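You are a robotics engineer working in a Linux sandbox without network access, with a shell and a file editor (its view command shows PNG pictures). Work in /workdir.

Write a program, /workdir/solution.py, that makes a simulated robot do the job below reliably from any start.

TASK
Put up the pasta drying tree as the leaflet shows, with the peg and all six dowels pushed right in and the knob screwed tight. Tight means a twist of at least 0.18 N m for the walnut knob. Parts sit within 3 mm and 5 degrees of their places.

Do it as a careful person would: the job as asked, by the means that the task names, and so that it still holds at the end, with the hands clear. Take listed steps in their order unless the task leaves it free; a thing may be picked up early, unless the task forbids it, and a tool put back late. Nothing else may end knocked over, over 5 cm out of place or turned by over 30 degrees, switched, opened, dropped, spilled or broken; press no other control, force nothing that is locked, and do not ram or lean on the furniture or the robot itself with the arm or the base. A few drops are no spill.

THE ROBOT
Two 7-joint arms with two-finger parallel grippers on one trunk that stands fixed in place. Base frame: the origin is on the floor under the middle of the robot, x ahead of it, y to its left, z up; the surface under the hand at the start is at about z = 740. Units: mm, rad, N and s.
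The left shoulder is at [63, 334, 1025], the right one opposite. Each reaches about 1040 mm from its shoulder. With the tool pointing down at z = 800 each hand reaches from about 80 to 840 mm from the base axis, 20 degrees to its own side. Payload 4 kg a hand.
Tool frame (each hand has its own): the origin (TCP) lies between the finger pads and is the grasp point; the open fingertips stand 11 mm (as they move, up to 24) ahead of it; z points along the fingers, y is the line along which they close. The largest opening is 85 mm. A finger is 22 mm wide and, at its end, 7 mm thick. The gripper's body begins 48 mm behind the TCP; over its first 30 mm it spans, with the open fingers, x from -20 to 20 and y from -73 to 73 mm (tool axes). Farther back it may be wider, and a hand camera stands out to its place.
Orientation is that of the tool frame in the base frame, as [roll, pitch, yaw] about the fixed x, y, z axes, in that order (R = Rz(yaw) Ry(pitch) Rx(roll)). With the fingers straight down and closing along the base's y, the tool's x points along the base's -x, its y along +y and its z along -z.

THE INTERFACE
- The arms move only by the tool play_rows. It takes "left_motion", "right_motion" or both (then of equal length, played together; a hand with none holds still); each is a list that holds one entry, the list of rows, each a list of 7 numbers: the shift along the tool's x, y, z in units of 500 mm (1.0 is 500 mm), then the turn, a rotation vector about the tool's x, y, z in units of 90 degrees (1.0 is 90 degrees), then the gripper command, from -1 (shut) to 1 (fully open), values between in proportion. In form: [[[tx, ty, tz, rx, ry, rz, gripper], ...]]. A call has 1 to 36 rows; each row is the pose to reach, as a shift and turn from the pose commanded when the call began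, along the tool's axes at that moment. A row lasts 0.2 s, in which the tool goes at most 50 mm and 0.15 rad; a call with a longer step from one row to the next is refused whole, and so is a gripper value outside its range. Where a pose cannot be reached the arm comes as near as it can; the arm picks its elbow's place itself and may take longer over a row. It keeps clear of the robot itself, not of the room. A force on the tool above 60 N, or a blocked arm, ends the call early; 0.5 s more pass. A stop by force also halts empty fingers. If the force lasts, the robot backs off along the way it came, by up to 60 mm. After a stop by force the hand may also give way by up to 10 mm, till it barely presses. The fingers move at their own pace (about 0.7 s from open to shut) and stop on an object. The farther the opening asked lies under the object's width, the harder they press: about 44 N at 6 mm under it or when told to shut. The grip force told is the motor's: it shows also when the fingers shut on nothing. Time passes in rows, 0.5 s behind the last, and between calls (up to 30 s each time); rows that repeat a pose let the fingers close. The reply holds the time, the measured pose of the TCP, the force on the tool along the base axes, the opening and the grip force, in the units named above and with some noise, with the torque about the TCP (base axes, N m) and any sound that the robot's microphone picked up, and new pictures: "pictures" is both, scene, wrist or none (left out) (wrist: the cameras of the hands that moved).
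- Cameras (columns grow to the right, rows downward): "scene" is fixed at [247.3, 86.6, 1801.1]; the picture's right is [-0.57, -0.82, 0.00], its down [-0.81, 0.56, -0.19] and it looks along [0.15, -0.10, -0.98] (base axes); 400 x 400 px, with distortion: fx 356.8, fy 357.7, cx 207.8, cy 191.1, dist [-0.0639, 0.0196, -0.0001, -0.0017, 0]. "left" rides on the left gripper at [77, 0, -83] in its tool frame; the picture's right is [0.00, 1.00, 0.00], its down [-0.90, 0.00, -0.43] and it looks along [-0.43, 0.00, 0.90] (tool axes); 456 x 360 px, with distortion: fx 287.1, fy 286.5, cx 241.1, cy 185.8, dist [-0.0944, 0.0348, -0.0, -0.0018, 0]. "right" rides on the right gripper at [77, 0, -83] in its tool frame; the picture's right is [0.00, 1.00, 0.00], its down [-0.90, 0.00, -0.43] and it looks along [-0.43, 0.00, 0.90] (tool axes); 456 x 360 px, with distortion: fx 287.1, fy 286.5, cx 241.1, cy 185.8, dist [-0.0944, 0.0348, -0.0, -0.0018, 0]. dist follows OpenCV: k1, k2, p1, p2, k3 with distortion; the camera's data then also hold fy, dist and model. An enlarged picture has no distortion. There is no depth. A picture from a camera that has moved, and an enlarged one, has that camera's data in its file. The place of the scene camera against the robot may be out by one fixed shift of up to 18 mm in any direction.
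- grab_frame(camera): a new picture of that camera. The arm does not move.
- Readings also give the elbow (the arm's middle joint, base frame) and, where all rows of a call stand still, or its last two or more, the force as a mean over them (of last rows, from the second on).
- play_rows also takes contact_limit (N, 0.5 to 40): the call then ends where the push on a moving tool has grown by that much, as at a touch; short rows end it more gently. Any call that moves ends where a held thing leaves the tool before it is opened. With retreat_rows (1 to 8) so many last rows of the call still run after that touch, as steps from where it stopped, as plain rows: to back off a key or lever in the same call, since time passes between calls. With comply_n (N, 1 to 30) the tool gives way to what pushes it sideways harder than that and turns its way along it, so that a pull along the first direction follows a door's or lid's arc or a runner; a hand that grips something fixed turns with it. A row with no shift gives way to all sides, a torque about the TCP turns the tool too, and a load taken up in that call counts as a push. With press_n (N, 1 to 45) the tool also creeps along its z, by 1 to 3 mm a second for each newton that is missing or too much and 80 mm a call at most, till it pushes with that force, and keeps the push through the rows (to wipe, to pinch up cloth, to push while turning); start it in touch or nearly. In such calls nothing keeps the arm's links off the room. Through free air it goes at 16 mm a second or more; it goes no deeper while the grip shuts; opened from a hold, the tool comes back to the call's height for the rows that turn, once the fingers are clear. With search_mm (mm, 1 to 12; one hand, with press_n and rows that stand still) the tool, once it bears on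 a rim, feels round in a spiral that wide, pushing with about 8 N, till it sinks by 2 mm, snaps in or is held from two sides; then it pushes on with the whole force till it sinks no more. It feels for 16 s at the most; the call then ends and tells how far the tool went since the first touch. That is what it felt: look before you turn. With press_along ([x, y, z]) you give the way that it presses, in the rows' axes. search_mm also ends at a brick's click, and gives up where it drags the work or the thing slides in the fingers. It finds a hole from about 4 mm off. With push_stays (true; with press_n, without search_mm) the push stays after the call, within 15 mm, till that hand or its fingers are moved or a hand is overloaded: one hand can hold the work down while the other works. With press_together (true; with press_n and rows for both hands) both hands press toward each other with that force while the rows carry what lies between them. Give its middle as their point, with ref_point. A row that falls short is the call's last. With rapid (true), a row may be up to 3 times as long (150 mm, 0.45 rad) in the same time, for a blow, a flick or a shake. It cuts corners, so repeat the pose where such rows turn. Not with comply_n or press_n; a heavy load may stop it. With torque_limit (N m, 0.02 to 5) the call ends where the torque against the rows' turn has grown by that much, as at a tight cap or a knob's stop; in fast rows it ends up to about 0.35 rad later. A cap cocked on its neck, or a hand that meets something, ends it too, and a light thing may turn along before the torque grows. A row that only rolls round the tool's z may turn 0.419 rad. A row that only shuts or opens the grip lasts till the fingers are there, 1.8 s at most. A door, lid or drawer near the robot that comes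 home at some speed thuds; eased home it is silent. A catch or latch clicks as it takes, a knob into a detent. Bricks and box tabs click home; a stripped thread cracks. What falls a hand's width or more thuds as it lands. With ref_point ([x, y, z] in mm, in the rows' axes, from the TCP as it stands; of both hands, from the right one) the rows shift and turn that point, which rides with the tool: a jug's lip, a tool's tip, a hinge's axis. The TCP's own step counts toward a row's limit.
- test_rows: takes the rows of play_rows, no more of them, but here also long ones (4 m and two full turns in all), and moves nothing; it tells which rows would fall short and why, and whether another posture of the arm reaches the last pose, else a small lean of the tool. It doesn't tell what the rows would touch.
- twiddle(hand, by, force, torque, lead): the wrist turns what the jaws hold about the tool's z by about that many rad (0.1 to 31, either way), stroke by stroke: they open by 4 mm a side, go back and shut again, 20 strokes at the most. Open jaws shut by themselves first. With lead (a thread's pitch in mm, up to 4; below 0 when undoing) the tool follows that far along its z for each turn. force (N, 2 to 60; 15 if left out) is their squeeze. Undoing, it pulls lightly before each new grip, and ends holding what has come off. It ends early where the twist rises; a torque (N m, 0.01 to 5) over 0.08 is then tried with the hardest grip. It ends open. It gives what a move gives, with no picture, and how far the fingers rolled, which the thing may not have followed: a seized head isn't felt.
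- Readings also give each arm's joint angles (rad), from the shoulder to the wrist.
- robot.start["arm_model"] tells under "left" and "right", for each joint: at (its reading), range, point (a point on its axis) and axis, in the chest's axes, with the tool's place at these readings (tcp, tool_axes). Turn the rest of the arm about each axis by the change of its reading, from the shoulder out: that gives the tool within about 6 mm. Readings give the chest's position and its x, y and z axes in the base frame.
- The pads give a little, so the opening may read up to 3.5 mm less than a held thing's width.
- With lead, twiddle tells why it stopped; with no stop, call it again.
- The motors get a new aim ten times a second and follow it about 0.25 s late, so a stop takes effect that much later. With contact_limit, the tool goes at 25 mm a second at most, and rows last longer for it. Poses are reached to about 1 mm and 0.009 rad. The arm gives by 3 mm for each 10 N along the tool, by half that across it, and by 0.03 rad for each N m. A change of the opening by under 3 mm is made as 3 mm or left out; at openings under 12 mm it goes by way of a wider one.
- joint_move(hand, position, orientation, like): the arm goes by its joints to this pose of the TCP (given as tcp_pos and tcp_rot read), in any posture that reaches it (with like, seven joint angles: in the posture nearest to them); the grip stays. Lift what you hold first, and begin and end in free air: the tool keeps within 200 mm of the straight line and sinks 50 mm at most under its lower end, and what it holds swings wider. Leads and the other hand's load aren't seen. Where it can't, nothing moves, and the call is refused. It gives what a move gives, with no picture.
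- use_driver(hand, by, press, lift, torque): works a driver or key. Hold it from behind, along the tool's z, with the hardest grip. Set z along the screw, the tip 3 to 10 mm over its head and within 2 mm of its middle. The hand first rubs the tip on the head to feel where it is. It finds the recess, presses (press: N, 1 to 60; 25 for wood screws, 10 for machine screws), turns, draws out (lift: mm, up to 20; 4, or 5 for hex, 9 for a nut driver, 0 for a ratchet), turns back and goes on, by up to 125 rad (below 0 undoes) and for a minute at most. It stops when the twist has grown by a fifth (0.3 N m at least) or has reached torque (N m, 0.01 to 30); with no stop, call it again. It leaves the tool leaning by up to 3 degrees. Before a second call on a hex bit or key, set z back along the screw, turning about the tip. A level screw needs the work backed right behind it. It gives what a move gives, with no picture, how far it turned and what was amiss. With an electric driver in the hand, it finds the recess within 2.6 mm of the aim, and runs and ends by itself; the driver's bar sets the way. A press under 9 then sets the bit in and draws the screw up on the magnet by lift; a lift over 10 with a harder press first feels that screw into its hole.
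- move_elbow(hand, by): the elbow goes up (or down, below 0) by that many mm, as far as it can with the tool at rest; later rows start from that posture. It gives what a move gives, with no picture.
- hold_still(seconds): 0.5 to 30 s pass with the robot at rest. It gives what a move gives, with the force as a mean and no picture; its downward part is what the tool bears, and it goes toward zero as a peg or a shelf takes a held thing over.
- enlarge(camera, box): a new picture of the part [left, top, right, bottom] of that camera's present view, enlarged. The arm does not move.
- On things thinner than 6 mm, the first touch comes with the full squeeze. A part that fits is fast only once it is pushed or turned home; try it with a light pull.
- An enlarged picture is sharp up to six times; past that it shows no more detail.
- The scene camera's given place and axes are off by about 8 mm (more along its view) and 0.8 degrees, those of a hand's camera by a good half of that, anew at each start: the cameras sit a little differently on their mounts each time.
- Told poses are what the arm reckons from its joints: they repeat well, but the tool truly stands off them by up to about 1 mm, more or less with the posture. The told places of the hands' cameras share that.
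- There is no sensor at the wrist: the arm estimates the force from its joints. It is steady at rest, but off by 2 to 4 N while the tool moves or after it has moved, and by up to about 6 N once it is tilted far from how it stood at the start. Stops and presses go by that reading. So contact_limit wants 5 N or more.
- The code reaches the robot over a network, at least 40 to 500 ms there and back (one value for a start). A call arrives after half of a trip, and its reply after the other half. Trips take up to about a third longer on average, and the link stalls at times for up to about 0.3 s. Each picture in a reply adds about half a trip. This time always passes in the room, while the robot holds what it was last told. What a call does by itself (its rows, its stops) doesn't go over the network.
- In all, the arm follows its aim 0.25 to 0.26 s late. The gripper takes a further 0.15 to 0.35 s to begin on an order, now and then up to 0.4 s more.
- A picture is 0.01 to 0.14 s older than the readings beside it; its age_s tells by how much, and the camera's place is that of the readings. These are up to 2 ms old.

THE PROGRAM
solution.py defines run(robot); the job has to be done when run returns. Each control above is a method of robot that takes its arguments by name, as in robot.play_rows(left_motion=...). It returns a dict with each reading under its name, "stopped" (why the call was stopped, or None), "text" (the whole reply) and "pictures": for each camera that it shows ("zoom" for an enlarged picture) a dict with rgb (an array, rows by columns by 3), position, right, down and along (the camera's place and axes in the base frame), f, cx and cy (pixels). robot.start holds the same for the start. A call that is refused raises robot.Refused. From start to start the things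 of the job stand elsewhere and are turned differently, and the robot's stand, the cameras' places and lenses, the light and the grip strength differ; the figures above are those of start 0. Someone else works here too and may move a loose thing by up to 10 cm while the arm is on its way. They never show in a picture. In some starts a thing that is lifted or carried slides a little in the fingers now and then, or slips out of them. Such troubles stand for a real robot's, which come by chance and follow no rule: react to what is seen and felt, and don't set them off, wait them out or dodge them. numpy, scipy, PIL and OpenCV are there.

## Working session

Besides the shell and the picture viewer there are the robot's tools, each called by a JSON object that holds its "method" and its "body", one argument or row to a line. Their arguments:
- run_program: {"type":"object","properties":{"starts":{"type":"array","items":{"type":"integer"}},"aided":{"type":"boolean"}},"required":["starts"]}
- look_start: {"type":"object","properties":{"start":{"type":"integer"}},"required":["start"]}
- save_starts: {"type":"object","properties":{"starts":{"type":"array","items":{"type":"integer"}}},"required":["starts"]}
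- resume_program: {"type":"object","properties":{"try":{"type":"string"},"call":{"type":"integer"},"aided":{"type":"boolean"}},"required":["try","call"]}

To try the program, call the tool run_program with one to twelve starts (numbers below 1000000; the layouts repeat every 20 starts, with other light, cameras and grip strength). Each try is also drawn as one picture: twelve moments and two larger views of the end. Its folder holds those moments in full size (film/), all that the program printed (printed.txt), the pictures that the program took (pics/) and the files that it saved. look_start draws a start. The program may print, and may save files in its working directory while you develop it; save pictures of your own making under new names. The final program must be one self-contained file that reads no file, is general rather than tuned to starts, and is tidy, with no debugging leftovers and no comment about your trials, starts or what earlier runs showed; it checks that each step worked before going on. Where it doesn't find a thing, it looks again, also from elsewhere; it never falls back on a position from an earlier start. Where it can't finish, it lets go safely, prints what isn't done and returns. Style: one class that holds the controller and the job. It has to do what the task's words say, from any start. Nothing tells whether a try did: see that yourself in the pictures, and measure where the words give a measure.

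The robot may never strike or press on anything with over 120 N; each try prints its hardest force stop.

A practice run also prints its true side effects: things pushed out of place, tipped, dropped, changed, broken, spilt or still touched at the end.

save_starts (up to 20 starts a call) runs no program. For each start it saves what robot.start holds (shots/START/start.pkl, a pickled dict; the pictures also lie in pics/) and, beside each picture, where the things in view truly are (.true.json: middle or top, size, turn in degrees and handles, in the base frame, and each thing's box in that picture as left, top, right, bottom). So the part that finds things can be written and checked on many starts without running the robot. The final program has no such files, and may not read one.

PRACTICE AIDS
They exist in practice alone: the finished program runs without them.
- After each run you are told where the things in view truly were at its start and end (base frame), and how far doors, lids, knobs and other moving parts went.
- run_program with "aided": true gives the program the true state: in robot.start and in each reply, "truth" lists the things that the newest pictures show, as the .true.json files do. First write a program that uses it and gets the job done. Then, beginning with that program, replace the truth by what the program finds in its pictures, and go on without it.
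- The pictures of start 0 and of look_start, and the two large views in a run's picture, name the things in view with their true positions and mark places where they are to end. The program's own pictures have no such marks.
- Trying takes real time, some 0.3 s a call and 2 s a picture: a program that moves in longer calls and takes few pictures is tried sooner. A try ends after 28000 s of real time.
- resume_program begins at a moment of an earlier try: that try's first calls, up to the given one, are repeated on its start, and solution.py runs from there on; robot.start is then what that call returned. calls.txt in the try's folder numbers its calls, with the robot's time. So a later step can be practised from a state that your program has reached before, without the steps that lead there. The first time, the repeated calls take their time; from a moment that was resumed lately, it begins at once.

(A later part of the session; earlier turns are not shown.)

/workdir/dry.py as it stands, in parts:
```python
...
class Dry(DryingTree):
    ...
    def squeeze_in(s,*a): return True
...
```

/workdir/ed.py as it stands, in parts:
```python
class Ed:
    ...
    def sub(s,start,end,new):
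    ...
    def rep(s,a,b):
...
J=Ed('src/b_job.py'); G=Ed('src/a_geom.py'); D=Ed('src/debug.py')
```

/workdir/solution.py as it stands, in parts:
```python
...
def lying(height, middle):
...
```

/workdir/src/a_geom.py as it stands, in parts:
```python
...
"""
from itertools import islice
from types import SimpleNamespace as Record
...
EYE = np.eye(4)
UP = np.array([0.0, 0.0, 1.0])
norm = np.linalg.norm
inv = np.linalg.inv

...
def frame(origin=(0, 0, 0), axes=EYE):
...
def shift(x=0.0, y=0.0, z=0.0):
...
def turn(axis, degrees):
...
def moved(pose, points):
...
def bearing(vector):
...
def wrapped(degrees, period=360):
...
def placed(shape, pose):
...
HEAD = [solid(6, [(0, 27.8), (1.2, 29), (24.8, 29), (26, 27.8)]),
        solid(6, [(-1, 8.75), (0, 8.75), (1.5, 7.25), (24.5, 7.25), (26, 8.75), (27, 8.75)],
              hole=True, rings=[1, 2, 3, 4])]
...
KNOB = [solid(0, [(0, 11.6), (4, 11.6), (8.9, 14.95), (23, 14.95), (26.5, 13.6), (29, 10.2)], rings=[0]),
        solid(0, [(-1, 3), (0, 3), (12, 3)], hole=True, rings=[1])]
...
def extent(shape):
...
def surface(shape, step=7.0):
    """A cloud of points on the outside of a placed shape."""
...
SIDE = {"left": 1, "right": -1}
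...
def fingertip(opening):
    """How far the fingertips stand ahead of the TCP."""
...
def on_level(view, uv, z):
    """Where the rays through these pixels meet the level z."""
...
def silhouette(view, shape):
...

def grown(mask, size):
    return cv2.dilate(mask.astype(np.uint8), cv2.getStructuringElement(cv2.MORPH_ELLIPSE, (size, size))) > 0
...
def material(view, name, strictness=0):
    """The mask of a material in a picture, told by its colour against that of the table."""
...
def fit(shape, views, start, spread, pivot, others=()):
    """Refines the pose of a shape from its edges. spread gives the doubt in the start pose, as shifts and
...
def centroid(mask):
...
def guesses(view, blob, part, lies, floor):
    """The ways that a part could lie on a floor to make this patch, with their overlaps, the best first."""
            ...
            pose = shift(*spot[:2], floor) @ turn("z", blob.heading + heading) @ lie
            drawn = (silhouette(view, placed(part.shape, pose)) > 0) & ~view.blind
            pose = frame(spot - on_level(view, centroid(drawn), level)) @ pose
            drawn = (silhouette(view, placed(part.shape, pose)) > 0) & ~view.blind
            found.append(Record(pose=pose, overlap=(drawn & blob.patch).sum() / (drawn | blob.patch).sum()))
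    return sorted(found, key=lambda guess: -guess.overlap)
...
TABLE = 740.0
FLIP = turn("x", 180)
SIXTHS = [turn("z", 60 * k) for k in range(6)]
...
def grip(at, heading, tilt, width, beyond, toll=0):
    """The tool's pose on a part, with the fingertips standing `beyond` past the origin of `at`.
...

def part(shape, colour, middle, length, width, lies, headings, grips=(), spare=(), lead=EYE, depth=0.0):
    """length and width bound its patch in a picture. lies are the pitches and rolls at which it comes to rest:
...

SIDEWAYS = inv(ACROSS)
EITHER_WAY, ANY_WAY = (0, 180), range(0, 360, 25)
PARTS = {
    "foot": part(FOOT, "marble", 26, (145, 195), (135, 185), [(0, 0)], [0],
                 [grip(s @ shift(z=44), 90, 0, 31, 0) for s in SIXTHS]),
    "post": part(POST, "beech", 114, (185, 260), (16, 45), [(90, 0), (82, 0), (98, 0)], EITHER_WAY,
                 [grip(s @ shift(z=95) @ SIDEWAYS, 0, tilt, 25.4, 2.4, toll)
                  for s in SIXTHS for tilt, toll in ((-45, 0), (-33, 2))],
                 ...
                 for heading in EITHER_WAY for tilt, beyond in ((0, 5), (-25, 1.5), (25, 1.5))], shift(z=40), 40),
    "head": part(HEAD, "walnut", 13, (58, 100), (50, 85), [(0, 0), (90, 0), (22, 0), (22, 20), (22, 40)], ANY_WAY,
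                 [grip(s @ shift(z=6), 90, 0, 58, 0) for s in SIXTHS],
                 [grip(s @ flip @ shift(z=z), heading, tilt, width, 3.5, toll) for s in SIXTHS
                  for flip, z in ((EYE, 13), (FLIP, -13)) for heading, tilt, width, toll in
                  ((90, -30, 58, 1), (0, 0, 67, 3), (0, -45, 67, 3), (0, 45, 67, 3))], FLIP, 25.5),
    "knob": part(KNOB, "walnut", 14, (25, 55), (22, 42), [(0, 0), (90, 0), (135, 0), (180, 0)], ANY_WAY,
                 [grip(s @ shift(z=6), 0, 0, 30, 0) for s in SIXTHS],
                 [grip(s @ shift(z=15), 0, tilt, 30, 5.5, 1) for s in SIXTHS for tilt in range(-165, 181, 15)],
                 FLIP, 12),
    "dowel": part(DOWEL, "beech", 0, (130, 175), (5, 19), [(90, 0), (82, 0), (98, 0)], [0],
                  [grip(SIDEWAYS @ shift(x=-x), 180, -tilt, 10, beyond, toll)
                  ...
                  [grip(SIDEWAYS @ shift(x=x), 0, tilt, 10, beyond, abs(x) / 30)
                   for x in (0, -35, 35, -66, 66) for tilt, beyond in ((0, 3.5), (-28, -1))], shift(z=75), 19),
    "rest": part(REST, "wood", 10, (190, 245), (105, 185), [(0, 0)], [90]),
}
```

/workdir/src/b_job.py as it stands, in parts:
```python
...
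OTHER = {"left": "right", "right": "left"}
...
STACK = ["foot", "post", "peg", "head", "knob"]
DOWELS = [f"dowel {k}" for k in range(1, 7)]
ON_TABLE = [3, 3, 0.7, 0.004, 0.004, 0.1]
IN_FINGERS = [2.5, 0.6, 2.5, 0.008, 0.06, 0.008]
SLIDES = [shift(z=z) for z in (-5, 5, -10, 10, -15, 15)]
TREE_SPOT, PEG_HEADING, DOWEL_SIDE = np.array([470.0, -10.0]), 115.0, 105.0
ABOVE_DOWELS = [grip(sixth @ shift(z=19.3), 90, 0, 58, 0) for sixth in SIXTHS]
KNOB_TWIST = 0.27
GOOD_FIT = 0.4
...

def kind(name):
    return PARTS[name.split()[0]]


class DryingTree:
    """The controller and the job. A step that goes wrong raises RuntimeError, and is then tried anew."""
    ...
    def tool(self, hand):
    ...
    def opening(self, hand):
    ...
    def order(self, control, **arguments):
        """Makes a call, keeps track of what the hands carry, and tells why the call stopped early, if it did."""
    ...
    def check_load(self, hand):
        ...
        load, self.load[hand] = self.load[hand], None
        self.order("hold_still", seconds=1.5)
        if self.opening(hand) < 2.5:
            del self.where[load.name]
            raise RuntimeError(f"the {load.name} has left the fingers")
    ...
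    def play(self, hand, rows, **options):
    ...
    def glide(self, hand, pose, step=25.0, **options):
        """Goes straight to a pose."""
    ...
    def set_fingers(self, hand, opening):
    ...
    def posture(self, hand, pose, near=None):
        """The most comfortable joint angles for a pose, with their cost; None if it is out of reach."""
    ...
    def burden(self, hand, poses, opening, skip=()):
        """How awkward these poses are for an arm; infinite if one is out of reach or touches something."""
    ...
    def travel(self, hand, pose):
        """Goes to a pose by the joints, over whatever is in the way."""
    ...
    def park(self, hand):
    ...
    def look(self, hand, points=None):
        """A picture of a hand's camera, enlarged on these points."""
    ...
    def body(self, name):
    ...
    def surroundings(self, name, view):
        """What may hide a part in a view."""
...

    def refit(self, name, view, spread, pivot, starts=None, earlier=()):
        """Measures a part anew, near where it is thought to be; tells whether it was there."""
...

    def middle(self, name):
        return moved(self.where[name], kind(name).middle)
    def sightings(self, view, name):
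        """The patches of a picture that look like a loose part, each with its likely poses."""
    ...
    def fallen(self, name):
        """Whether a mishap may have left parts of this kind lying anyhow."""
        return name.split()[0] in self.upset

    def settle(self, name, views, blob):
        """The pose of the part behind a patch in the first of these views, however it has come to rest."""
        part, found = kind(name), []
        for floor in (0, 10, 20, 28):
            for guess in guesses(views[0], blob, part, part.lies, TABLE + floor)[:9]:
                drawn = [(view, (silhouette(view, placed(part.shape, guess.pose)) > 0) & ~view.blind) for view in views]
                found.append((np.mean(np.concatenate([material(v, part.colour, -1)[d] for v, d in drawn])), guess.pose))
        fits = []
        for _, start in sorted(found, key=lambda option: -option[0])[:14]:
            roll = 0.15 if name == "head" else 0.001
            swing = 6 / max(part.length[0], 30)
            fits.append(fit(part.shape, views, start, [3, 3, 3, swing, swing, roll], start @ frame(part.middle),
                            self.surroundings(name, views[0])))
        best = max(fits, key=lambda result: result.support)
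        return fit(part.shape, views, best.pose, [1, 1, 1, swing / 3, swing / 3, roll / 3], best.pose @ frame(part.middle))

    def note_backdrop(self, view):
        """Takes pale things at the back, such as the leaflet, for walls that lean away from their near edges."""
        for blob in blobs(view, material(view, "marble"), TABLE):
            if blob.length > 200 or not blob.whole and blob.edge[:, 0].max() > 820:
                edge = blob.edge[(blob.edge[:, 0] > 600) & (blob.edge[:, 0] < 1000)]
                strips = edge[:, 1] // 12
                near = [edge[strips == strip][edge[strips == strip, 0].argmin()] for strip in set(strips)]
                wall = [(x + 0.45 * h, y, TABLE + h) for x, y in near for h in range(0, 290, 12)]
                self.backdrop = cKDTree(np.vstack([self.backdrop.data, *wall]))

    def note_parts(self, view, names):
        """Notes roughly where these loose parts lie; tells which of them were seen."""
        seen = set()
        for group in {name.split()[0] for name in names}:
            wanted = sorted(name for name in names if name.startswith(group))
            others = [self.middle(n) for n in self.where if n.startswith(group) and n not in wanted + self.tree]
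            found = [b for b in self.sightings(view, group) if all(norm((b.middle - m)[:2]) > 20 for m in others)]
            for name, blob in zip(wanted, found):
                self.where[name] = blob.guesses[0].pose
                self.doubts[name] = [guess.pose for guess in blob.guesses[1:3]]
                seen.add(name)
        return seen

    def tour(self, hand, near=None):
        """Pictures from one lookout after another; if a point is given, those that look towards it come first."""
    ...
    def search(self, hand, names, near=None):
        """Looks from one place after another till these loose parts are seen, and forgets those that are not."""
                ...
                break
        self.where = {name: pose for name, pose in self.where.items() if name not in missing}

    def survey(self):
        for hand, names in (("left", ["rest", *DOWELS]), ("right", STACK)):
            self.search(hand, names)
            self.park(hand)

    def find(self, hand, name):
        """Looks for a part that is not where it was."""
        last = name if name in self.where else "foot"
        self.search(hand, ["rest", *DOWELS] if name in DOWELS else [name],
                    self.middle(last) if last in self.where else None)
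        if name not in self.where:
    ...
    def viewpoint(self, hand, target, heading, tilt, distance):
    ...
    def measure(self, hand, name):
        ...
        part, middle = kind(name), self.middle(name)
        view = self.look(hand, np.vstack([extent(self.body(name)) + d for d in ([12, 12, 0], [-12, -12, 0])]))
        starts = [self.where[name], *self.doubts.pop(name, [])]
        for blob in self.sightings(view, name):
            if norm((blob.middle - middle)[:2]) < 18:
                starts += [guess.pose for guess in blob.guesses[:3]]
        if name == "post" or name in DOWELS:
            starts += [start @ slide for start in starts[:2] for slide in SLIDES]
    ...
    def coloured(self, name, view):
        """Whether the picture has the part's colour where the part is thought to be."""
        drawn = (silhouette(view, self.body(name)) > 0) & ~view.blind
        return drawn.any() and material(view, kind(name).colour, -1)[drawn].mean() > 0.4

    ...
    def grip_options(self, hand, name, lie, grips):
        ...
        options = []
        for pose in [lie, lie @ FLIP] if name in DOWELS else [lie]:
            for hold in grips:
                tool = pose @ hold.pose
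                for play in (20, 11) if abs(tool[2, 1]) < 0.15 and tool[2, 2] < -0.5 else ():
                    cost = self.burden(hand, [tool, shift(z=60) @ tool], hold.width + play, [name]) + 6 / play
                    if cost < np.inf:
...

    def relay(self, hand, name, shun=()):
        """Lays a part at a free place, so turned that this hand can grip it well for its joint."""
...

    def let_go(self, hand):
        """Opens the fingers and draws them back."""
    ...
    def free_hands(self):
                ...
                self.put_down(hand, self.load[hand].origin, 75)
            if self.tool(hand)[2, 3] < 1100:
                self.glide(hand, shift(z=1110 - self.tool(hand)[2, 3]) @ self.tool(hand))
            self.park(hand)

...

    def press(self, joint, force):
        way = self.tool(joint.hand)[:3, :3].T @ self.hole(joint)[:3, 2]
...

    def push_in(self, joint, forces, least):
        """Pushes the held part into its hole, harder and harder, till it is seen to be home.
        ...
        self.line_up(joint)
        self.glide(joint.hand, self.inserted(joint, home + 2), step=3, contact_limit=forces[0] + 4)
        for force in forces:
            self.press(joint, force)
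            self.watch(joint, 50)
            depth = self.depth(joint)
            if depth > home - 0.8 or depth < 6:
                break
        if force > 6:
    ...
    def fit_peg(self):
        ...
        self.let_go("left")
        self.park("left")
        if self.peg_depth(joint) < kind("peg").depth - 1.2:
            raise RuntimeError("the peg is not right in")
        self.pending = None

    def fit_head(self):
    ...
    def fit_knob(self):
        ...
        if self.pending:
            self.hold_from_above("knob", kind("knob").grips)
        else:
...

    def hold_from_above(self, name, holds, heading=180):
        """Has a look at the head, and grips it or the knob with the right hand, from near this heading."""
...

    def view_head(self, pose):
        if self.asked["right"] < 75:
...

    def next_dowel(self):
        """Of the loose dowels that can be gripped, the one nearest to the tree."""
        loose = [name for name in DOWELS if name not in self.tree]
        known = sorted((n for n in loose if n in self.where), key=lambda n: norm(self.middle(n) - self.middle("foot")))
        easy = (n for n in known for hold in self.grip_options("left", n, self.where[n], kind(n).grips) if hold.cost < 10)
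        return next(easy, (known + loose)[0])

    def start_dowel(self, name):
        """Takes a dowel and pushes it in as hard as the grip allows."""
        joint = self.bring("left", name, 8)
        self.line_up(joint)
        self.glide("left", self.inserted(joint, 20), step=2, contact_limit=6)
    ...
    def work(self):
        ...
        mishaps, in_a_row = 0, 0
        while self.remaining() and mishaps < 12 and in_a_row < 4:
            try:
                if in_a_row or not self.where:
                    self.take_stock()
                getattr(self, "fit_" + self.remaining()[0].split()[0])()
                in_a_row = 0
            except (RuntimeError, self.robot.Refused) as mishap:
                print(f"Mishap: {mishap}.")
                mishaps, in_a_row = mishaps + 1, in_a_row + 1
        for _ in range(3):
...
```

```bash
cd /workdir && cat src/debug.py build.py ed.py e8.py lg.sh; cat dryall.sh; wc -l dry.py
```

```text
# ---- development only
import pickle, traceback, time as _time
np.set_printoptions(precision=2, suppress=True, linewidth=200)
_D = Record(calls=0, depth=0, looks=0, views=[])
LIMIT = [750, 4]
_D.mishaps = []
_print = print
def print(*a, **k):
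    if a and str(a[0]).startswith('Mishap'): _D.mishaps.append(a[0]); a = (a[0], '#%d' % _D.calls)
    _print(*a, **k, flush=True)
def _short(x):
    if isinstance(x, np.ndarray) and x.shape == (4, 4): return str(x[:3, 3].round(1))
    if isinstance(x, (list, np.ndarray, Record)): return '..'
    return str(x)
def _wrap(name):
    f = getattr(DryingTree, name)
    def g(self, *a, **k):
        print('  ' * _D.depth + '> %s(%s) #%d' % (name, ', '.join(map(_short, a)), _D.calls)); _D.depth += 1
        try: return f(self, *a, **k)
        except RuntimeError as e:
            print('  ' * _D.depth + '!! ' + str(e)); raise
        finally: _D.depth -= 1
    setattr(DryingTree, name, g)
for _n in 'survey calibrate set_foot pick put_down search bring carry line_up push_in hold_tree let_go travel free_hands find_tree relay turn_tree brace start_dowel finish_dowel take_stock squeeze_in push_by_end dowel_end peg_depth nudge_peg hold_post'.split() + [n for n in dir(DryingTree) if n.startswith('fit_')]:
    if hasattr(DryingTree, _n): _wrap(_n)
_order = DryingTree.order
def _o(self, control, **a):
    h = a.get('hand') or ('left' if 'left_motion' in a else 'right' if 'right_motion' in a else None)
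    if _D.calls > LIMIT[0] or len(_D.mishaps) > LIMIT[1]: raise SystemError('dev limit')
    _D.calls += 1
    try: return _order(self, control, **a)
    except self.robot.Refused as e:
        _D.calls -= 1; print('!! refused', e); raise
    finally:
        r = self.reading
        if h and (control != 'joint_move' or r['stopped'] or abs(self.joints(h) - a['like']).max() > 0.2):
            opt = {k: np.round(np.array(v, float), 2).tolist() for k, v in a.items() if not k.endswith('motion') and k not in ('press_along', 'position', 'orientation', 'hand')}
            if 'like' in a: opt['got'] = self.joints(h).round(2).tolist()
            extra = [x.replace('the force on the tool changed by as much as was asked; the commanded pose now lies on the row\'s line, as far along as the tool got', 'TOUCH') for x in r['text'].split('\n') if x and not x.startswith(('left', 'right', 'chest', 't:'))]
            print('  ' * _D.depth + '#%d %s %s %s F%s T%s op %.1f/%.0f' % (_D.calls, h[0], control[:4], r[h + '_tcp_pos'], r[h + '_wrist_force'], r[h + '_wrist_torque'], r[h + '_opening'], r[h + '_gripper_force']), opt or '', *extra)
DryingTree.order = _o
_look = DryingTree.look
def _l(self, hand, points=None):
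    v = _look(self, hand, points); _D.calls += 1; v.n = _D.calls; v.canvas = cv2.resize(v.smooth[..., ::-1].clip(0, 255).astype(np.uint8), None, fx=2, fy=2, interpolation=cv2.INTER_CUBIC)
    return v
DryingTree.look = _l
def _draw(self, name, v, ok, others=()):
    for u in seen_edges(v, self.body(name), others)[1]:
        cv2.circle(v.canvas, tuple(((u * 2 + .5) * 16).astype(int)), 18, (0, 255, 0) if ok else (0, 0, 255), -1, cv2.LINE_AA, 4)
    cv2.imwrite('o%03d.jpg' % v.n, v.canvas)
_fit = fit
def fit(*a, **k):
    r = _fit(*a, **k); _D.scores.append((r.support, r.score)); return r
_D.scores = []
_refit = DryingTree.refit
def _r(self, name, view, *a, **k):
    _D.scores = []; old = self.where[name]; ok = _refit(self, name, view, *a, **k); new = self.where[name]
    ref = kind(name).lead if name not in self.tree else frame(kind(name).middle)
    d = (new @ ref)[:3, 3] - (old @ ref)[:3, 3]
    print('  ' * _D.depth + 'fit #%d %s %s score %.2f at %s moved %s rot %s' % (view.n, name, ok, max(_D.scores)[1], self.middle(name).round(1), d.round(1), np.degrees(rotvec(new @ inv(old))).round(1)))
    _draw(self, name, view, ok, self.surroundings(name, view)); return ok
DryingTree.refit = _r
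_mf = DryingTree.measure_foot
def _m(self, view, *a):
    _D.scores = []; ok = _mf(self, view, *a); print('  ' * _D.depth + 'foot #%d' % view.n, ok, round(max(_D.scores[1:])[1], 2), self.where['foot'][:3, 3], round(bearing(self.where['foot'][:3, 0]), 1)); _draw(self, 'foot', view, ok); return ok
DryingTree.measure_foot = _m
_np = DryingTree.note_parts
def _p(self, view, names):
    s = _np(self, view, names); print('  ' * _D.depth + 'seen #%d' % view.n, {n: self.middle(n).round().tolist() for n in sorted(s)}); return s
DryingTree.note_parts = _p
_cal = DryingTree.calibrate
def _c(self, hand):
    old = self.mount[hand]; _cal(self, hand); e = inv(old) @ self.mount[hand]
    print('  mount', e[:3, 3], np.degrees(rotvec(e)), 'foot', self.where['foot'][:3, 3], round(bearing(self.where['foot'][:3, 0]), 1))
DryingTree.calibrate = _c
_depth = DryingTree.depth
def _d(self, joint):
    d = _depth(self, joint)
    if (_D.calls, d) != getattr(_D, 'last', None): print('  ' * _D.depth + 'depth %s %.1f' % (joint.name, d))
    _D.last = _D.calls, d; return d
DryingTree.depth = _d
_sq = DryingTree.squeeze
def _s(self, force, shifts):
    r = _sq(self, force, shifts); print('  ' * _D.depth + 'squeeze %.0f span %.1f L %s R %s FL %s FR %s' % (force, norm((self.tool('right') - self.tool('left'))[:2, 3]), r[0], r[1], self.force('left'), self.force('right'))); return r
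DryingTree.squeeze = _s
def _save(self, tag):
    pickle.dump(({k: v for k, v in self.__dict__.items() if k not in ('robot', 'surveys')}, _D.calls), open('state_%03d_%s.pkl' % (_D.calls, tag), 'wb'))
def _stepwrap(name):
    f = getattr(DryingTree, name)
    def g(self, *a, **k):
        _save(self, name); return f(self, *a, **k)
    setattr(DryingTree, name, g)
for _n in dir(DryingTree):
    if _n.startswith(('fit_', 'set_foot')): _stepwrap(_n)
def run(robot):
    import sys, io, contextlib
    if 'STATE' in globals():
        job = DryingTree.__new__(DryingTree); d, _D.calls = pickle.loads(STATE); job.__dict__.update(d); job.robot = robot
        job.backdrop = job.backdrop if isinstance(job.backdrop, cKDTree) else cKDTree(job.backdrop); job.way_out = getattr(job, 'way_out', {}); job.pending = getattr(job, 'pending', None); job.doubts = getattr(job, 'doubts', {})
    else: job = DryingTree(robot)
    with open('log.txt', 'w') as f, contextlib.redirect_stdout(f):
        try: experiment(job) if 'experiment' in globals() else job.work()
        except Exception as e: print('Error', repr(e), [(x.name, x.lineno) for x in traceback.extract_tb(e.__traceback__) if x.name != 'g'][-5:])
        _save(job, 'end')
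    L = open('log.txt').read().split('\n')
    print('calls', _D.calls, 't', job.reading['t'], 'tree', job.tree); print('\n'.join(list(dict.fromkeys(x.strip() for x in L if 'Mishap' in x or 'Error' in x or 'Not done' in x))[:8]))
import sys,glob,base64
parts=['src/a_geom.py','src/b_job.py']
if 'final' not in sys.argv: parts.append('src/debug.py')
parts+= [a for a in sys.argv[1:] if a.endswith('.py')]
src='\n\n'.join(open(p).read() for p in parts)
for a in sys.argv[1:]:
    if a.endswith('.pkl'): src+='\nimport base64\nSTATE=base64.b64decode(%r)\n'%base64.b64encode(open(a,'rb').read())
open('solution.py','w').write(src)
exec(compile(src,'solution.py','exec'),{'__name__':'x'})
print('built',parts)
class Ed:
    def __init__(s,f): s.f=f; s.s=open(f).read()
    def sub(s,start,end,new):
        a=s.s.index(start); b=s.s.index(end,a) if end else len(s.s)
        s.s=s.s[:a]+new+s.s[b:]; s.w()
    def rep(s,a,b):
        assert s.s.count(a)==1,(s.s.count(a),a)
        s.s=s.s.replace(a,b); s.w()
    def w(s): open(s.f,'w').write(s.s)
J=Ed('src/b_job.py'); G=Ed('src/a_geom.py'); D=Ed('src/debug.py')
def snap(job, hand, at, tag):
    """stereo pair above a place, saved with the calibrated camera and the truth"""
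    job.set_fingers(hand, 85)
    poses = [job.viewpoint(hand, at, h, t, 270) for h in range(0, 360, 45) for t in (-25, -10)]
    pose = min(poses, key=lambda p: job.burden(hand, [p @ shift(y=-45), p @ shift(y=45)], 85))
    job.travel(hand, pose @ shift(y=-45)); a = job.look(hand)
    job.glide(hand, pose @ shift(y=45)); b = job.look(hand)
    truth = job.robot.grab_frame(camera=hand)['truth']; _D.calls += 1
    pickle.dump((a, b, truth, dict(job.where)), open('snap_%s.pkl' % tag, 'wb'))
    cv2.imwrite('snap_%s.jpg' % tag, a.smooth[..., ::-1].clip(0, 255).astype(np.uint8))
def drop(job, hand, name, rng, goal):
    tool = job.tool(hand); d = goal - tool[:3, 3]; d /= norm(d); k = int(rng.integers(0, 4))
    rows = np.outer(np.arange(1, k + 5), np.r_[tool[:3, :3].T @ d * 18, rng.normal(size=3) * 0.025])
    m = job.motion(hand, rows); width = job.load[hand].width
    for r in m[hand + '_motion'][0][k:]: r[6] = min(width + 14, 85) / 42.5 - 1
    job.load[hand] = None; job.asked[hand] = width + 14
    job.order('play_rows', **m); job.order('hold_still', seconds=2)
    job.glide(hand, shift(z=60) @ job.tool(hand))
def experiment(job):
    rng = np.random.default_rng(int(job.tool('left')[0, 3] * 10))
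    job.take_stock(); job.calibrate('right'); job.park('right'); job.calibrate('left')
    for k in range(3):
        name = job.next_dowel()
        try:
            job.pick('left', name, [job.where[name], job.where[name] @ FLIP], kind(name).grips)
        except RuntimeError: break
        drop(job, 'left', name, rng, np.array([420, 170, 1050]))
        snap(job, 'left', job.middle('rest') + [0, -40, 0], 'dowel%d' % k)
        del job.where[name]; job.tree.append(name); DOWELS.remove(name); job.tree.remove(name)
    job.park('left')
    for name in ('knob', 'head', 'peg', 'post'):
        try:
            job.pick('right', name, [job.where[name]], kind(name).spare)
        except RuntimeError: continue
        at = job.middle(name) * [1, 1, 0] + [0, 0, 750]
        drop(job, 'right', name, rng, job.middle('foot') + [0, 0, 400])
        snap(job, 'right', at, name)
#!/bin/bash
# lg.sh run [from-pattern] : compact log
grep -v "^ *#[0-9]* [lr] play" runs/$1*/log.txt | grep -v "> travel\|> let_go" | sed 's/^ *//' | cut -c1-150
export OMP_NUM_THREADS=1 OPENBLAS_NUM_THREADS=1
python3 dry.py $1 $(seq $2 2 $3) > d_a.txt 2>&1 &
python3 dry.py $1 $(seq $(($2+1)) 2 $3) > d_b.txt 2>&1; wait; cat d_a.txt d_b.txt | sort -n | sed 's/The tree is up./OK/; s/, dowel [0-9]//g' | cut -c1-260
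89 dry.py
```

```bash
cd /workdir && cat dry.py; cat t8.py; cat st.py views.py; nproc
```

```text
"""kinematic dry run on true layouts"""
from st import *
import json,re,io,contextlib
def layout(s):
    T={}
    for f in glob.glob(f'shots/{s}/pics/*true.json'):
        for t in json.load(open(f))['things']: T[(t['name'],tuple(t['centre']))]=t
    return list(T.values())
class Fake:
    class Refused(Exception): pass
    def __init__(r,s):
        r.start=pickle.load(open(f'shots/{s}/start.pkl','rb')); r.r={k:v for k,v in r.start.items() if k!='pictures'}; r.width={'left':0,'right':0}; r.notes=[]; r.n=0; r.cost=0
    def put(r,h,T,q):
        r.r=dict(r.r); r.r[h+'_tcp_pos']=T[:3,3].tolist(); r.r[h+'_tcp_rot']=Rotation.from_matrix(T[:3,:3]).as_euler('xyz').tolist(); r.r[h+'_joint angles']=list(q); r.r['stopped']=None; r.r[h+'_gripper_force']=39
    def joint_move(r,hand,position,orientation,like):
        r.n+=1; r.put(hand,frame(position,Rotation.from_euler('xyz',orientation).as_matrix()),like); return r.r
    def play_rows(r,**a):
        r.n+=1
        for h in SIDE:
            if h+'_motion' in a:
                row=np.array(a[h+'_motion'][0][-1]); T=r.job.tool(h)@twist(row[:6]*([500]*3+[np.pi/2]*3)); q=r.job.joints(h)
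                opts=[j for sw in range(-15,80,5) for j,e in inverse(h,T,sw) if (abs(j)<JOINT_RANGE).all()]
                if not opts: r.notes.append(f'{h} unreachable {T[:3,3].round()}')
                else:
                    q2=min(opts,key=lambda j:norm(j-q))
                    if abs(q2-q).max()>1.3: r.notes.append(f'{h} jump {abs(q2-q).max():.1f} at {T[:3,3].round()}')
                    q=q2
                r.put(h,T,q); r.r[h+'_opening']=max((row[6]+1)*42.5,r.width[h] if row[6]==-1 else 0)
        return r.r
    def twiddle(r,**a): r.r=dict(r.r,stopped='torque asked',right_opening=38); return r.r
class Dry(DryingTree):
    def look(s,hand,points=None): s.robot.n+=2; return Record(hand=hand,tool=s.tool(hand))
    def refit(s,*a): return True
    def measure(s,*a): return True
    def coloured(s,*a): return True
    def find_tree(s): pass
    def search(s,hand,names,near=None):
        for k,v in enumerate(s.tour(hand,near)):
            if k: break
        for n in names:
            if n not in s.tree and n not in s.where: s.where[n]=s.truth[n]
    def calibrate(s,hand):
        n=0
        for heading, tilts in ((10, (15, 0)), (-70, (15, 0)), (-160, (-40, -25)), (-240, (5, -15, -30))):
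            poses = [s.viewpoint(hand, s.middle("foot"), -heading * SIDE[hand], t, 240) for t in tilts]
            poses = [pose for pose in poses if s.burden(hand, [pose,shift(z=-15) @ pose], 85) < 2.5]
            if poses: s.travel(hand,poses[0]); n+=1
        if n<4: s.robot.notes.append(f'{hand} {n} views')
    def take(s,hand,name,hold):
        s.robot.width[hand]=hold.width; ok=super().take(hand,name,hold)
        if hold.toll: s.robot.notes.append(f'{name} toll')
        return ok
    def relay(s,hand,name,*a): s.robot.notes.append('relay '+name); super().relay(hand,name,*a)
    def hold_tree(s,hand,pose,width): s.robot.width[hand]=width; super().hold_tree(hand,pose,width)
    def push_by_end(s,j): s.robot.width['left']=0; super().push_by_end(j)
    def squeeze_in(s,*a): return True
    def dowel_depth(s,j):
        j.n=getattr(j,'n',0)+1; return 10 if j.n==1 and len(s.tree) in (6,11) else 19
    def routes(s,hand,pose):
        for r in super().routes(hand,pose):
            s.last=r; yield r
    def travel(s,hand,pose):
        q=s.joints(hand); s.last=None; sl=None
        r=next(s.routes(hand,pose),None)
        if r is not None:
            sl=s.slack(hand,[q]+[j for _,j in r])
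            if sl<0: s.robot.notes.append(f'{hand} slack {sl:.0f} to {pose[:3,3].round()} ({len(s.tree)})')
        super().travel(hand,pose)
def make(s,flip,cls=Dry):
    r=Fake(s); j=cls(r); r.job=j; j.truth={}; k=0; rng=np.random.default_rng(s); leaf=None
    for t in layout(s):
        n=t['name'].split()[-1]; at=shift(*t['centre'][:2],TABLE); y=t['yaw']
        if n=='foot': j.truth[n]=at@turn('z',y+90)
        if n in('head','knob'): j.truth[n]=at@turn('z',y+30)
        if n=='post': j.truth[n]=at@turn('z',y+180*(flip&1))@lying(11,114)
        if n=='peg': j.truth[n]=at@turn('z',y+90+180*(flip>>1))@lying(8,9)
        if n=='rest':
            j.truth[n]=at@turn('z',y+90)
            for k in range(6): j.truth[f'dowel {k+1}']=j.truth[n]@shift(0,34*k-85,16)@lying(5,0)
        if n=='leaflet': leaf=at@turn('z',y+90)
    leaf=shift(850,0,TABLE) if leaf is None else leaf
    edge=moved(leaf,[(-96,y,0) for y in range(-210,211,12)])
    j.backdrop=cKDTree([(x+.45*h,y,TABLE+h) for x,y,_ in edge for h in range(0,290,12)])
    return j
if __name__=='__main__':
    for a in sys.argv[2:]:
        t=time.time(); j=make(int(a),int(sys.argv[1])); o=io.StringIO()
        with contextlib.redirect_stdout(o): j.work()
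        print(a,'%.0fs'%(time.time()-t),j.robot.n,j.where['foot'][:2,3].round(),' | '.join(dict.fromkeys(o.getvalue().strip().split('\n'))),list(dict.fromkeys(j.robot.notes)),flush=True)
from st import *
import sys
from multiprocessing import Pool
def one(f):
    a,b,truth,where=pickle.load(open(f,'rb')); n=f.split('snap_')[1][:-4].rstrip('012')
    j=DryingTree.__new__(DryingTree); j.where={}; j.tree=[]; j.upset={n}; j.backdrop=cKDTree([[2000,0,0]]); j.surroundings=lambda *a:[]
    T=[t for t in truth if n in t['name'] and 'rest' not in t['name']]; out=[]; t0=time.time()
    im=cv2.resize(a.smooth[...,::-1].clip(0,255).astype(np.uint8),None,fx=2,fy=2,interpolation=cv2.INTER_CUBIC)
    for blob in j.sightings(a,n):
        r=j.settle(n,[a,b],blob); m=moved(r.pose,kind(n).middle)
        t=min(T,key=lambda t:norm(t['centre']-m)) if T else None
        out.append('%.2f d%s p%.0f'%(r.score,(m-t['centre']).round().astype(int).tolist() if t else m.round(),np.degrees(np.arccos(r.pose[2,2]))))
        for u in seen_edges(a,placed(kind(n).shape,r.pose),[])[1]: cv2.circle(im,tuple(((u*2+.5)*16).astype(int)),14,(0,255,0),-1,cv2.LINE_AA,4)
    cv2.imwrite(f[:-4]+'_o.png',im)
    return f.split('start')[1][:-4].replace('/snap_',' '),'%.0fs'%(time.time()-t0),len(out),'/',len(T),' | '.join(out)
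fs=sorted(glob.glob('runs/030_start*/snap_%s*.pkl'%sys.argv[1]),key=lambda f:(int(f.split('start')[1].split('/')[0]),f))
with Pool(4) as p:
    for r in p.imap(one,fs): print(*r,flush=True)
import pickle,time,sys,glob
exec(open('src/a_geom.py').read()); exec(open('src/b_job.py').read())
np.set_printoptions(precision=2,suppress=True,linewidth=200)
def load(f):
    j=DryingTree.__new__(DryingTree); j.__dict__.update(pickle.load(open(glob.glob(f)[0],'rb'))[0]); return j
from st import *
import json,os
def getview(f, hand='right', mount=None, opening=85, tone=None):
    """a view from a saved zoom picture (f without extension)"""
    d=json.load(open(f+'.json')); rgb=cv2.imread(f+'.png')[...,::-1].astype(np.float32)
    s=json.load(open(os.path.dirname(f)+'/000_%s.json'%hand))
    cam=frame(d['position'],Rotation.from_matrix(np.c_[d['right'],d['down'],d['along']]).as_matrix())
    told=frame([77,0,-83],Rotation.from_matrix(np.c_[[0,1,0],[-.9,0,-.43],[-.43,0,.9]]).as_matrix())
    tool=cam@inv(told)
    v=Record(hand=hand,tool=tool,camera=cam if mount is None else tool@mount,f=d['f'],centre=np.array([d['cx'],d['cy']]),fingers=placed(fingers(opening),tool))
    v.smooth,v.tones=cv2.GaussianBlur(rgb,(0,0),.7),tones(rgb); v.blind=grown(silhouette(v,v.fingers),11)
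    if tone is not None: v.tones-=tone
    return v
def piccall(run, call):
    calls=[int(l.split()[0]) for l in open(run+'/calls.txt') if 'enlarge' in l]
    return sorted(glob.glob(run+'/pics/*zoom.png'),key=lambda f:int(os.path.basename(f).split('_')[0]))[calls.index(call)][:-4]
2
```

```bash
cd /workdir && cp -r src src_bak_030 && cat > p.py <<'EOF'
from ed import *
# ---- parts: twins
G.sub('def part(shape', 'SIDEWAYS = inv', '''def part(shape, colour, middle, length, width, lies, headings, grips=(), spare=(), lead=EYE, depth=0.0, twins=(EYE,)):
    """length and width bound its patch in a picture. lies are the pitches and rolls at which it comes to rest:
    the first is the usual one, the others follow a fall; headings are those worth trying. grips suit its joint,
    spare ones only move it. lead is the frame of the end that goes in first, and depth how far it goes in.
    twins are turns that leave it as it is."""
    cloud = surface(shape, 5.0)
    skin = cloud[np.unique((cloud // 14).astype(int), axis=0, return_index=True)[1]]
    lies = [turn("y", pitch) @ turn("z", roll) @ shift(z=-middle) for pitch, roll in lies]
    return Record(shape=shape, colour=colour, middle=np.array([0, 0, middle]), length=length, width=width,
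                  lies=[shift(z=-moved(lie, extent(shape))[:, 2].min()) @ lie for lie in lies], headings=headings,
                  grips=grips, spare=[*grips, *spare], lead=lead, depth=depth, twins=twins, cloud=cKDTree(cloud),
                  skin=skin)


''')
G.sub('    "head": part(HEAD', '    "dowel": part', '''    "head": part(HEAD, "walnut", 13, (58, 100), (50, 85), [(0, 0), (90, 0), (22, 0), (22, 20), (22, 40)], ANY_WAY,
                 [grip(shift(z=6), 90, 0, 58, 0)],
                 [grip(shift(z=13), heading, tilt, width, 3.5, toll)
                  for heading, tilt, width, toll in ((90, -30, 58, 1), (0, 0, 67, 3), (0, -45, 67, 3), (0, 45, 67, 3))],
                 FLIP, 25.5, [s @ flip for s in SIXTHS for flip in (EYE, shift(z=26) @ FLIP)]),
    "knob": part(KNOB, "walnut", 14, (25, 55), (22, 42), [(0, 0), (90, 0), (135, 0), (180, 0)], ANY_WAY,
                 [grip(shift(z=6), 0, 0, 30, 0)],
                 [grip(shift(z=15), 0, tilt, 30, 5.5, 1) for tilt in range(-165, 181, 15)], FLIP, 12, SIXTHS),
''')
G.rep('''                   for x in (0, -35, 35, -66, 66) for tilt, beyond in ((0, 3.5), (-28, -1))], shift(z=75), 19),''',
'''                   for x in (0, -35, 35, -66, 66) for tilt, beyond in ((0, 3.5), (-28, -1))],
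                  shift(z=75), 19, [EYE, FLIP]),''')
J.rep('ABOVE_DOWELS = [grip(sixth @ shift(z=19.3), 90, 0, 58, 0) for sixth in SIXTHS]', 'ABOVE_DOWELS = grip(shift(z=19.3), 90, 0, 58, 0)')
J.rep('self.hold_from_above("knob", kind("knob").grips)', 'self.hold_from_above("knob", kind("knob").grips[0])')
J.sub('    def hold_from_above', '    def view_head', '''    def hold_from_above(self, name, hold, heading=180):
        """Has a look at the head, and grips it or the knob with the right hand, from near this heading."""
        pose = min((sixth @ hold.pose for sixth in SIXTHS),
                   key=lambda pose: abs(wrapped(bearing(-(self.where[name] @ pose)[:3, 0]) - heading)))
        self.view_head(shift(z=45) @ self.where[name] @ pose)
        self.hold_tree("right", self.where[name] @ pose, hold.width)

''')
# ---- upset
J.rep('''        self.order("hold_still", seconds=1.5)
        if self.opening(hand) < 2.5:''', '''        self.order("hold_still", seconds=1.5)
        if self.opening(hand) < 2.5:
            self.upset.add(family(load.name))''')
J.rep('''def kind(name):
    return PARTS[name.split()[0]]
''', '''def family(name):
    return name.split()[0]


def kind(name):
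    return PARTS[family(name)]
''')
J.rep('return name.split()[0] in self.upset', 'return family(name) in self.upset and name != "foot"')
J.rep('for group in {name.split()[0] for name in names}:', 'for group in set(map(family, names)):')
J.sub('    def refit(self, name', '    def middle(self', '''    def refit(self, name, view, spread, pivot, starts=None, earlier=(), least=GOOD_FIT):
        """Measures a part anew, near where it is thought to be; tells how well it fitted, 0 if it was not there."""
        found = max((fit(kind(name).shape, [view, *earlier], start, spread, pivot, self.surroundings(name, view))
                     for start in starts or [self.where[name]]), key=lambda result: result.support)
        if found.score < least:
            return 0
        self.where[name] = found.pose
        return found.score

''')
J.sub('    def settle(self', '    def note_backdrop', '''    def settle(self, name, views, blob):
        """The pose of the part behind a patch in the first of these views, however it has come to rest."""
        part, found = kind(name), []
        spread = np.r_[3, 3, 3, [6 / max(part.length[0], 30)] * 2, 0.15 if name == "head" else 0.001]

        def best(starts, spread):
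            return max((fit(part.shape, views, start, spread, start @ frame(part.middle),
                            self.surroundings(name, views[0])) for start in starts), key=lambda result: result.support)

        for floor in (0, 10, 20, 28):
            for guess in guesses(views[0], blob, part, part.lies, TABLE + floor)[:9]:
                filled = [material(view, part.colour, -1)[drawn(view, placed(part.shape, guess.pose))] for view in views]
                found.append((np.concatenate(filled).mean(), guess.pose))
        pose = best([pose for _, pose in sorted(found, key=lambda option: -option[0])[:14]], spread).pose
        return best([pose @ slide for slide in [EYE, *SLIDES * (part.length[0] > 100)]], spread / 2)

    def study(self, hand, names):
        """Looks from three sides at those of these parts that may have fallen, and notes just how they lie."""
        names = [name for name in names if self.fallen(name) and name in self.where and name not in self.tree]
        unsure, stops = set(names), [shift(y=-45), shift(y=45), shift(x=50)]
        while unsure:
            name = unsure.pop()
            part, middle = kind(name), self.middle(name)
            self.set_fingers(hand, 85)
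            poses = [(self.burden(hand, [pose @ stop for stop in stops], 85) + distance / 100 + abs(tilt + 15) / 30, pose)
                     for distance in (270, 340, 420) for heading in range(0, 360, 45) for tilt in (-30, -15, 0, 15)
                     for pose in [self.viewpoint(hand, middle, heading, tilt, distance) @ shift(x=-40)]]
            poses = [pose for cost, pose in sorted(poses, key=lambda option: option[0]) if cost < np.inf]
            pose = next((pose for pose in poses if self.in_sight(hand, name, [pose @ stop for stop in stops])), None)
            if pose is None:
                continue
            self.travel(hand, pose @ stops[0])
            views, reach = [], part.length[1] / 2 + 10
            for stop in stops:
                self.glide(hand, pose @ stop)
                views.insert(0, self.look(hand, middle + reach * np.vstack([EYE[:2, :3], -EYE[:2, :3]])))
            first, blobs_seen = max(((view, self.sightings(view, name)) for view in views), key=lambda s: len(s[1]))
            for blob in blobs_seen:
                found = self.settle(name, [first, *(view for view in views if view is not first)], blob)
                apart = {n: part.cloud.query(moved(inv(self.where[n]) @ found.pose, part.skin))[0].mean()
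                         for n in names if kind(n) is part}
                nearest = min(apart, key=apart.get)
                if found.score > GOOD_FIT and apart[nearest] < 25:
                    self.where[nearest] = found.pose
                    unsure.discard(nearest)

    def in_sight(self, hand, name, poses):
        """Whether the tree leaves a camera's view of a part free at these poses of its hand."""
        rays = np.vstack([np.linspace(self.middle(name), (pose @ self.mount[hand])[:3, 3], 60) for pose in poses])
        return all(kind(n).cloud.query(moved(inv(self.where[n]), rays))[0].min() > 12 for n in self.tree[1:])

''')
G.rep('''def grown(mask, size):''', '''def drawn(view, shape):
    """The mask of a placed shape in a picture, but for what the fingers hide."""
    return (silhouette(view, shape) > 0) & ~view.blind


def grown(mask, size):''')
G.rep('''            drawn = (silhouette(view, placed(part.shape, pose)) > 0) & ~view.blind
            pose = frame(spot - on_level(view, centroid(drawn), level)) @ pose
            drawn = (silhouette(view, placed(part.shape, pose)) > 0) & ~view.blind
            found.append(Record(pose=pose, overlap=(drawn & blob.patch).sum() / (drawn | blob.patch).sum()))''',
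'''            pose = frame(spot - on_level(view, centroid(drawn(view, placed(part.shape, pose))), level)) @ pose
            mask = drawn(view, placed(part.shape, pose))
            found.append(Record(pose=pose, overlap=(mask & blob.patch).sum() / (mask | blob.patch).sum()))''')
J.rep('''        drawn = (silhouette(view, self.body(name)) > 0) & ~view.blind
        return drawn.any() and material(view, kind(name).colour, -1)[drawn].mean() > 0.4''',
'''        mask = drawn(view, self.body(name))
        return mask.any() and material(view, kind(name).colour, -1)[mask].mean() > 0.4''')
J.rep('''        self.where = {name: pose for name, pose in self.where.items() if name not in missing}

    def survey(self):
        for hand, names in (("left", ["rest", *DOWELS]), ("right", STACK)):
            self.search(hand, names)
            self.park(hand)
''', '''        self.where = {name: pose for name, pose in self.where.items() if name not in missing}
        self.study(hand, names)

    def survey(self):
        """Looks for all loose parts: with each hand for its own, and then for those that the other has missed."""
        for hand, names in (("left", ["rest", *DOWELS]), ("right", STACK)):
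            self.search(hand, names)
            self.park(hand)
        for hand, names in (("left", STACK), ("right", DOWELS)):
            self.search(hand, [name for name in names if name not in self.where])
            self.park(hand)
''')
J.rep('''for d in ([12, 12, 0], [-12, -12, 0])]))
        starts = [self.where[name], *self.doubts.pop(name, [])]
        for blob in self.sightings(view, name):
            if norm((blob.middle - middle)[:2]) < 18:
                starts += [guess.pose for guess in blob.guesses[:3]]
''', '''for d in np.diag([16, 16, 0]) - 0]))
        starts = [self.where[name]]
        if not self.fallen(name):
            starts += self.doubts.pop(name, [])
            starts += [guess.pose for blob in self.sightings(view, name) for guess in blob.guesses[:3]
                       if norm((blob.middle - middle)[:2]) < 18]
''')
J.rep('np.vstack([extent(self.body(name)) + d for d in np.diag([16, 16, 0]) - 0])', 'np.vstack([extent(self.body(name)) + 18 * way for way in COMPASS])')
J.rep('middle + reach * np.vstack([EYE[:2, :3], -EYE[:2, :3]])', 'middle + reach * COMPASS')
G.rep('UP = np.array([0.0, 0.0, 1.0])\n', 'UP = np.array([0.0, 0.0, 1.0])\nCOMPASS = np.array([[1, 0, 0], [0, 1, 0], [-1, 0, 0], [0, -1, 0]])\n')
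# ---- grips, relay
J.rep('for pose in [lie, lie @ FLIP] if name in DOWELS else [lie]:', 'for pose in (lie @ twin for twin in kind(name).twins):')
J.rep('for play in (20, 11) if abs(tool[2, 1]) < 0.15 and', 'for play in (20, 11, 6) if abs(tool[2, 1]) < 0.25 and')
J.rep('hold.width + play, [name]) + 6 / play', 'hold.width + play, [name]) + 6 / play')
J.sub('    def relay(self', '    def let_go', '''    def free_places(self, hand, name, lie, grips, shun):
        """Poses of a part on the table, away from all else, in which a hand can take it; the best first."""
        part, places = kind(name), []
        lie = max((lie @ sixth for sixth in SIXTHS), key=lambda pose: round(pose[2, :3] @ self.where[name][2, :3], 2))
        others = [moved(pose, kind(n).skin) for n, pose in self.where.items() if n != name]
        others = cKDTree(np.vstack([*others, *shun, self.backdrop.data]))

        def crowding(place):
            return (max(70 - others.query(moved(place, part.skin))[0].min(), 0) / 20
                    + norm((moved(place, part.middle) - self.middle(name))[:2]) / 400)

        for heading in range(0, 360, 30):
            place = min((shift(x, y * SIDE[hand], TABLE) @ turn("z", heading) @ lie
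                         for x in range(400, 601, 40) for y in range(60, 421, 40)), key=crowding)
            places += [(hold.cost + crowding(place), place) for hold in self.grip_options(hand, name, place, grips)[:1]]
        return [place for _, place in sorted(places, key=lambda option: option[0])]

    def relay(self, hand, name, shun=()):
        """Lays a part at a free place, so turned that this hand can grip it well for its joint.
        A knob that stands on its top gets only as far as its side."""
        part = kind(name)
        for lie, grips in zip(part.lies, [part.grips] + [part.spare] * (name == "knob")):
            places = self.free_places(hand, name, lie, grips, shun)
            for ends, carrier in product((places[:4], places[4:]), (hand, OTHER[hand])):
                if ends and self.choose_grip(carrier, name, ends, part.spare):
                    self.park(OTHER[carrier])
                    self.carry(carrier, name, ends, part.spare)
                    self.study(carrier, [name])
                    return self.park(carrier)
        raise RuntimeError(f"there is no way to grip the {name}")

    def lies_ready(self, hand, name):
        return any(hold.cost < 10 for hold in self.grip_options(hand, name, self.where[name], kind(name).grips))

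    def lay_ready(self, hand, name):
        """Makes sure that a part lies where and how a hand can grip it for its joint."""
        if name not in self.where:
            self.find(hand, name)
        for _ in range(3):
            if not self.lies_ready(hand, name):
                self.relay(hand, name)

    def regard(self, hand, view):
        """Measures how the held part sits in the fingers, also if it has slid or rolled there."""
        load = self.load[hand]
        pivot = view.tool @ shift(z=fingertip(load.width) - 10)
        score = self.refit(load.name, view, IN_FINGERS, pivot)
        if score < 0.75:
            starts = [self.where[load.name] @ slide for slide in [EYE, *SLIDES]]
            score += self.refit(load.name, view, 4 * IN_FINGERS, pivot, starts, least=max(score + 0.1, GOOD_FIT))
        if not score:
            raise RuntimeError(f"the {load.name} is not to be seen in the fingers")
        load.pose = inv(view.tool) @ self.where[load.name]

''')
J.rep('IN_FINGERS = [2.5, 0.6, 2.5, 0.008, 0.06, 0.008]', 'IN_FINGERS = np.array([2.5, 0.6, 2.5, 0.008, 0.06, 0.008])')
G.rep('from itertools import islice', 'from itertools import islice, product')
J.sub('    def next_dowel', '    def start_dowel', '''    def next_dowel(self):
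        """Of the loose dowels that can be gripped, the one that lies uppermost and nearest to the tree."""
        loose = [name for name in DOWELS if name not in self.tree]
        known = sorted((name for name in loose if name in self.where),
                       key=lambda name: norm(self.middle(name) - self.middle("foot")) - 30 * self.middle(name)[2])
        ready = (name for name in known if self.lies_ready("left", name))
        movable = (name for name in known for hand in SIDE
                   if self.grip_options(hand, name, self.where[name], kind(name).spare))
        return next(ready, None) or next(movable, loose[0])

''')
J.rep('''            if self.tool(hand)[2, 3] < 1100:
                self.glide(hand, shift(z=1110 - self.tool(hand)[2, 3]) @ self.tool(hand))
''', '''            above = [shift(z=z - self.tool(hand)[2, 3]) @ self.tool(hand) for z in (1110, 1050, 990)]
            above = [pose for pose in above if pose[2, 3] > self.tool(hand)[2, 3] + 10 and self.posture(hand, pose)]
            if above:
                self.glide(hand, above[0])
''')
J.rep('''        self.park("left")
        self.tree.append("foot")
''', '''        self.park("left")
        if abs(wrapped(bearing(self.where["foot"][:3, 0]) - PEG_HEADING, 180)) > 25:
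            raise RuntimeError("the foot's cross hole does not look towards the right hand")
        self.tree.append("foot")
''')
J.rep('''        while self.remaining() and mishaps < 12 and in_a_row < 4:
            try:
                if in_a_row or not self.where:
                    self.take_stock()
                getattr(self, "fit_" + self.remaining()[0].split()[0])()
                in_a_row = 0
            except (RuntimeError, self.robot.Refused) as mishap:
                print(f"Mishap: {mishap}.")
''', '''        while self.remaining() and mishaps < 15 and in_a_row < 5:
            step = family(self.remaining()[0])
            try:
                if in_a_row or not self.where:
                    self.take_stock()
                getattr(self, "fit_" + step)()
                in_a_row = 0
            except (RuntimeError, self.robot.Refused) as mishap:
                print(f"Mishap: {mishap}.")
                self.upset.add(step)
''')
D.rep("job.doubts = getattr(job, 'doubts', {})", "job.doubts = getattr(job, 'doubts', {}); job.upset = getattr(job, 'upset', set())")
D.rep("'survey calibrate", "'study survey calibrate")
D.rep("(view.n, name, ok, max", "(view.n, name, bool(ok), max")
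D.rep("_np = DryingTree.note_parts", '''_st = DryingTree.settle
def _t(self, name, views, blob):
    r = _st(self, name, views, blob); print('  ' * _D.depth + 'settled #%d %s score %.2f at %s axis %s' % (views[0].n, name, r.score, moved(r.pose, kind(name).middle).round(1), r.pose[:3, 2]))
    old = self.where[name]; self.where[name] = r.pose
    for v in views: _draw(self, name, v, r.score > GOOD_FIT)
    self.where[name] = old; return r
DryingTree.settle = _t
_np = DryingTree.note_parts''')
EOF
python3 p.py && python3 build.py && grep -h "fit #.* \(post\|peg\|head\|knob\|dowel .\) True" runs/025_start*/log.txt | awk '{n=$3; for(i=1;i<=NF;i++) if($i=="score") s=$(i+1); b=int(s*10); c[n" "b]++} END{for(k in c) print k, c[k]}' | sort | tr '\n' ';'
```

```text
built ['src/a_geom.py', 'src/b_job.py', 'src/debug.py']
dowel 5 8;dowel 6 3;dowel 7 18;dowel 8 95;dowel 9 98;head 5 10;head 6 49;head 7 122;head 8 125;head 9 5;knob 5 2;knob 6 11;knob 7 23;knob 8 8;peg 4 4;peg 5 10;peg 6 10;peg 7 22;peg 8 14;peg 9 1;post 4 1;post 5 3;post 6 1;post 7 17;post 8 28;post 9 22;
```

```bash
cd /workdir && cat > p.py <<'EOF'
from ed import *
J.sub('    def press(self', '    def push_in', '''    def press(self, joint, force, **options):
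        way = self.tool(joint.hand)[:3, :3].T @ self.hole(joint)[:3, 2]
        self.play(joint.hand, np.zeros((4, 6)), press_n=force, press_along=way.tolist(), **options)

''')
J.rep('''contact_limit=forces[0] + 4)
''', '''contact_limit=forces[0] + 4)
        if self.depth(joint) < 6:
            self.press(joint, 8, search_mm=5)
''')
J.rep('''        depth = self.depth(joint)
        if depth < 4.5:
''', '''        if self.depth(joint) < 4.5:
            self.press(joint, 8, search_mm=5)
        depth = self.depth(joint)
        if depth < 4.5:
''')
D=Ed('dry.py')
D.rep("def refit(s,*a): return True", "def refit(s,*a,**k): return 1\n    def study(s,*a): pass")
D.rep("lying(11,114)", "PARTS['post'].lies[0]"); D.rep("lying(8,9)", "PARTS['peg'].lies[0]"); D.rep("lying(5,0)", "PARTS['dowel'].lies[0]")
D.rep("r.r[h+'_gripper_force']=39", "r.r[h+'_gripper_force']=39")
D.rep("    def squeeze_in(s,*a)", "    def squeeze(s,*a): return np.array([s.tool(h)[:3,3] for h in SIDE])\n    def squeeze_in(s,*a)")
D.rep("        for k,v in enumerate(s.tour(hand,near)):", "        for k,v in enumerate(s.tour(hand,near) if names else []):")
EOF
python3 p.py && python3 build.py && time bash dryall.sh 1 0 19
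```

```text
built ['src/a_geom.py', 'src/b_job.py', 'src/debug.py']
Still running in the background as job /tmp/bash_jobs.1000/8575bfae10ee (pid 7037).
```

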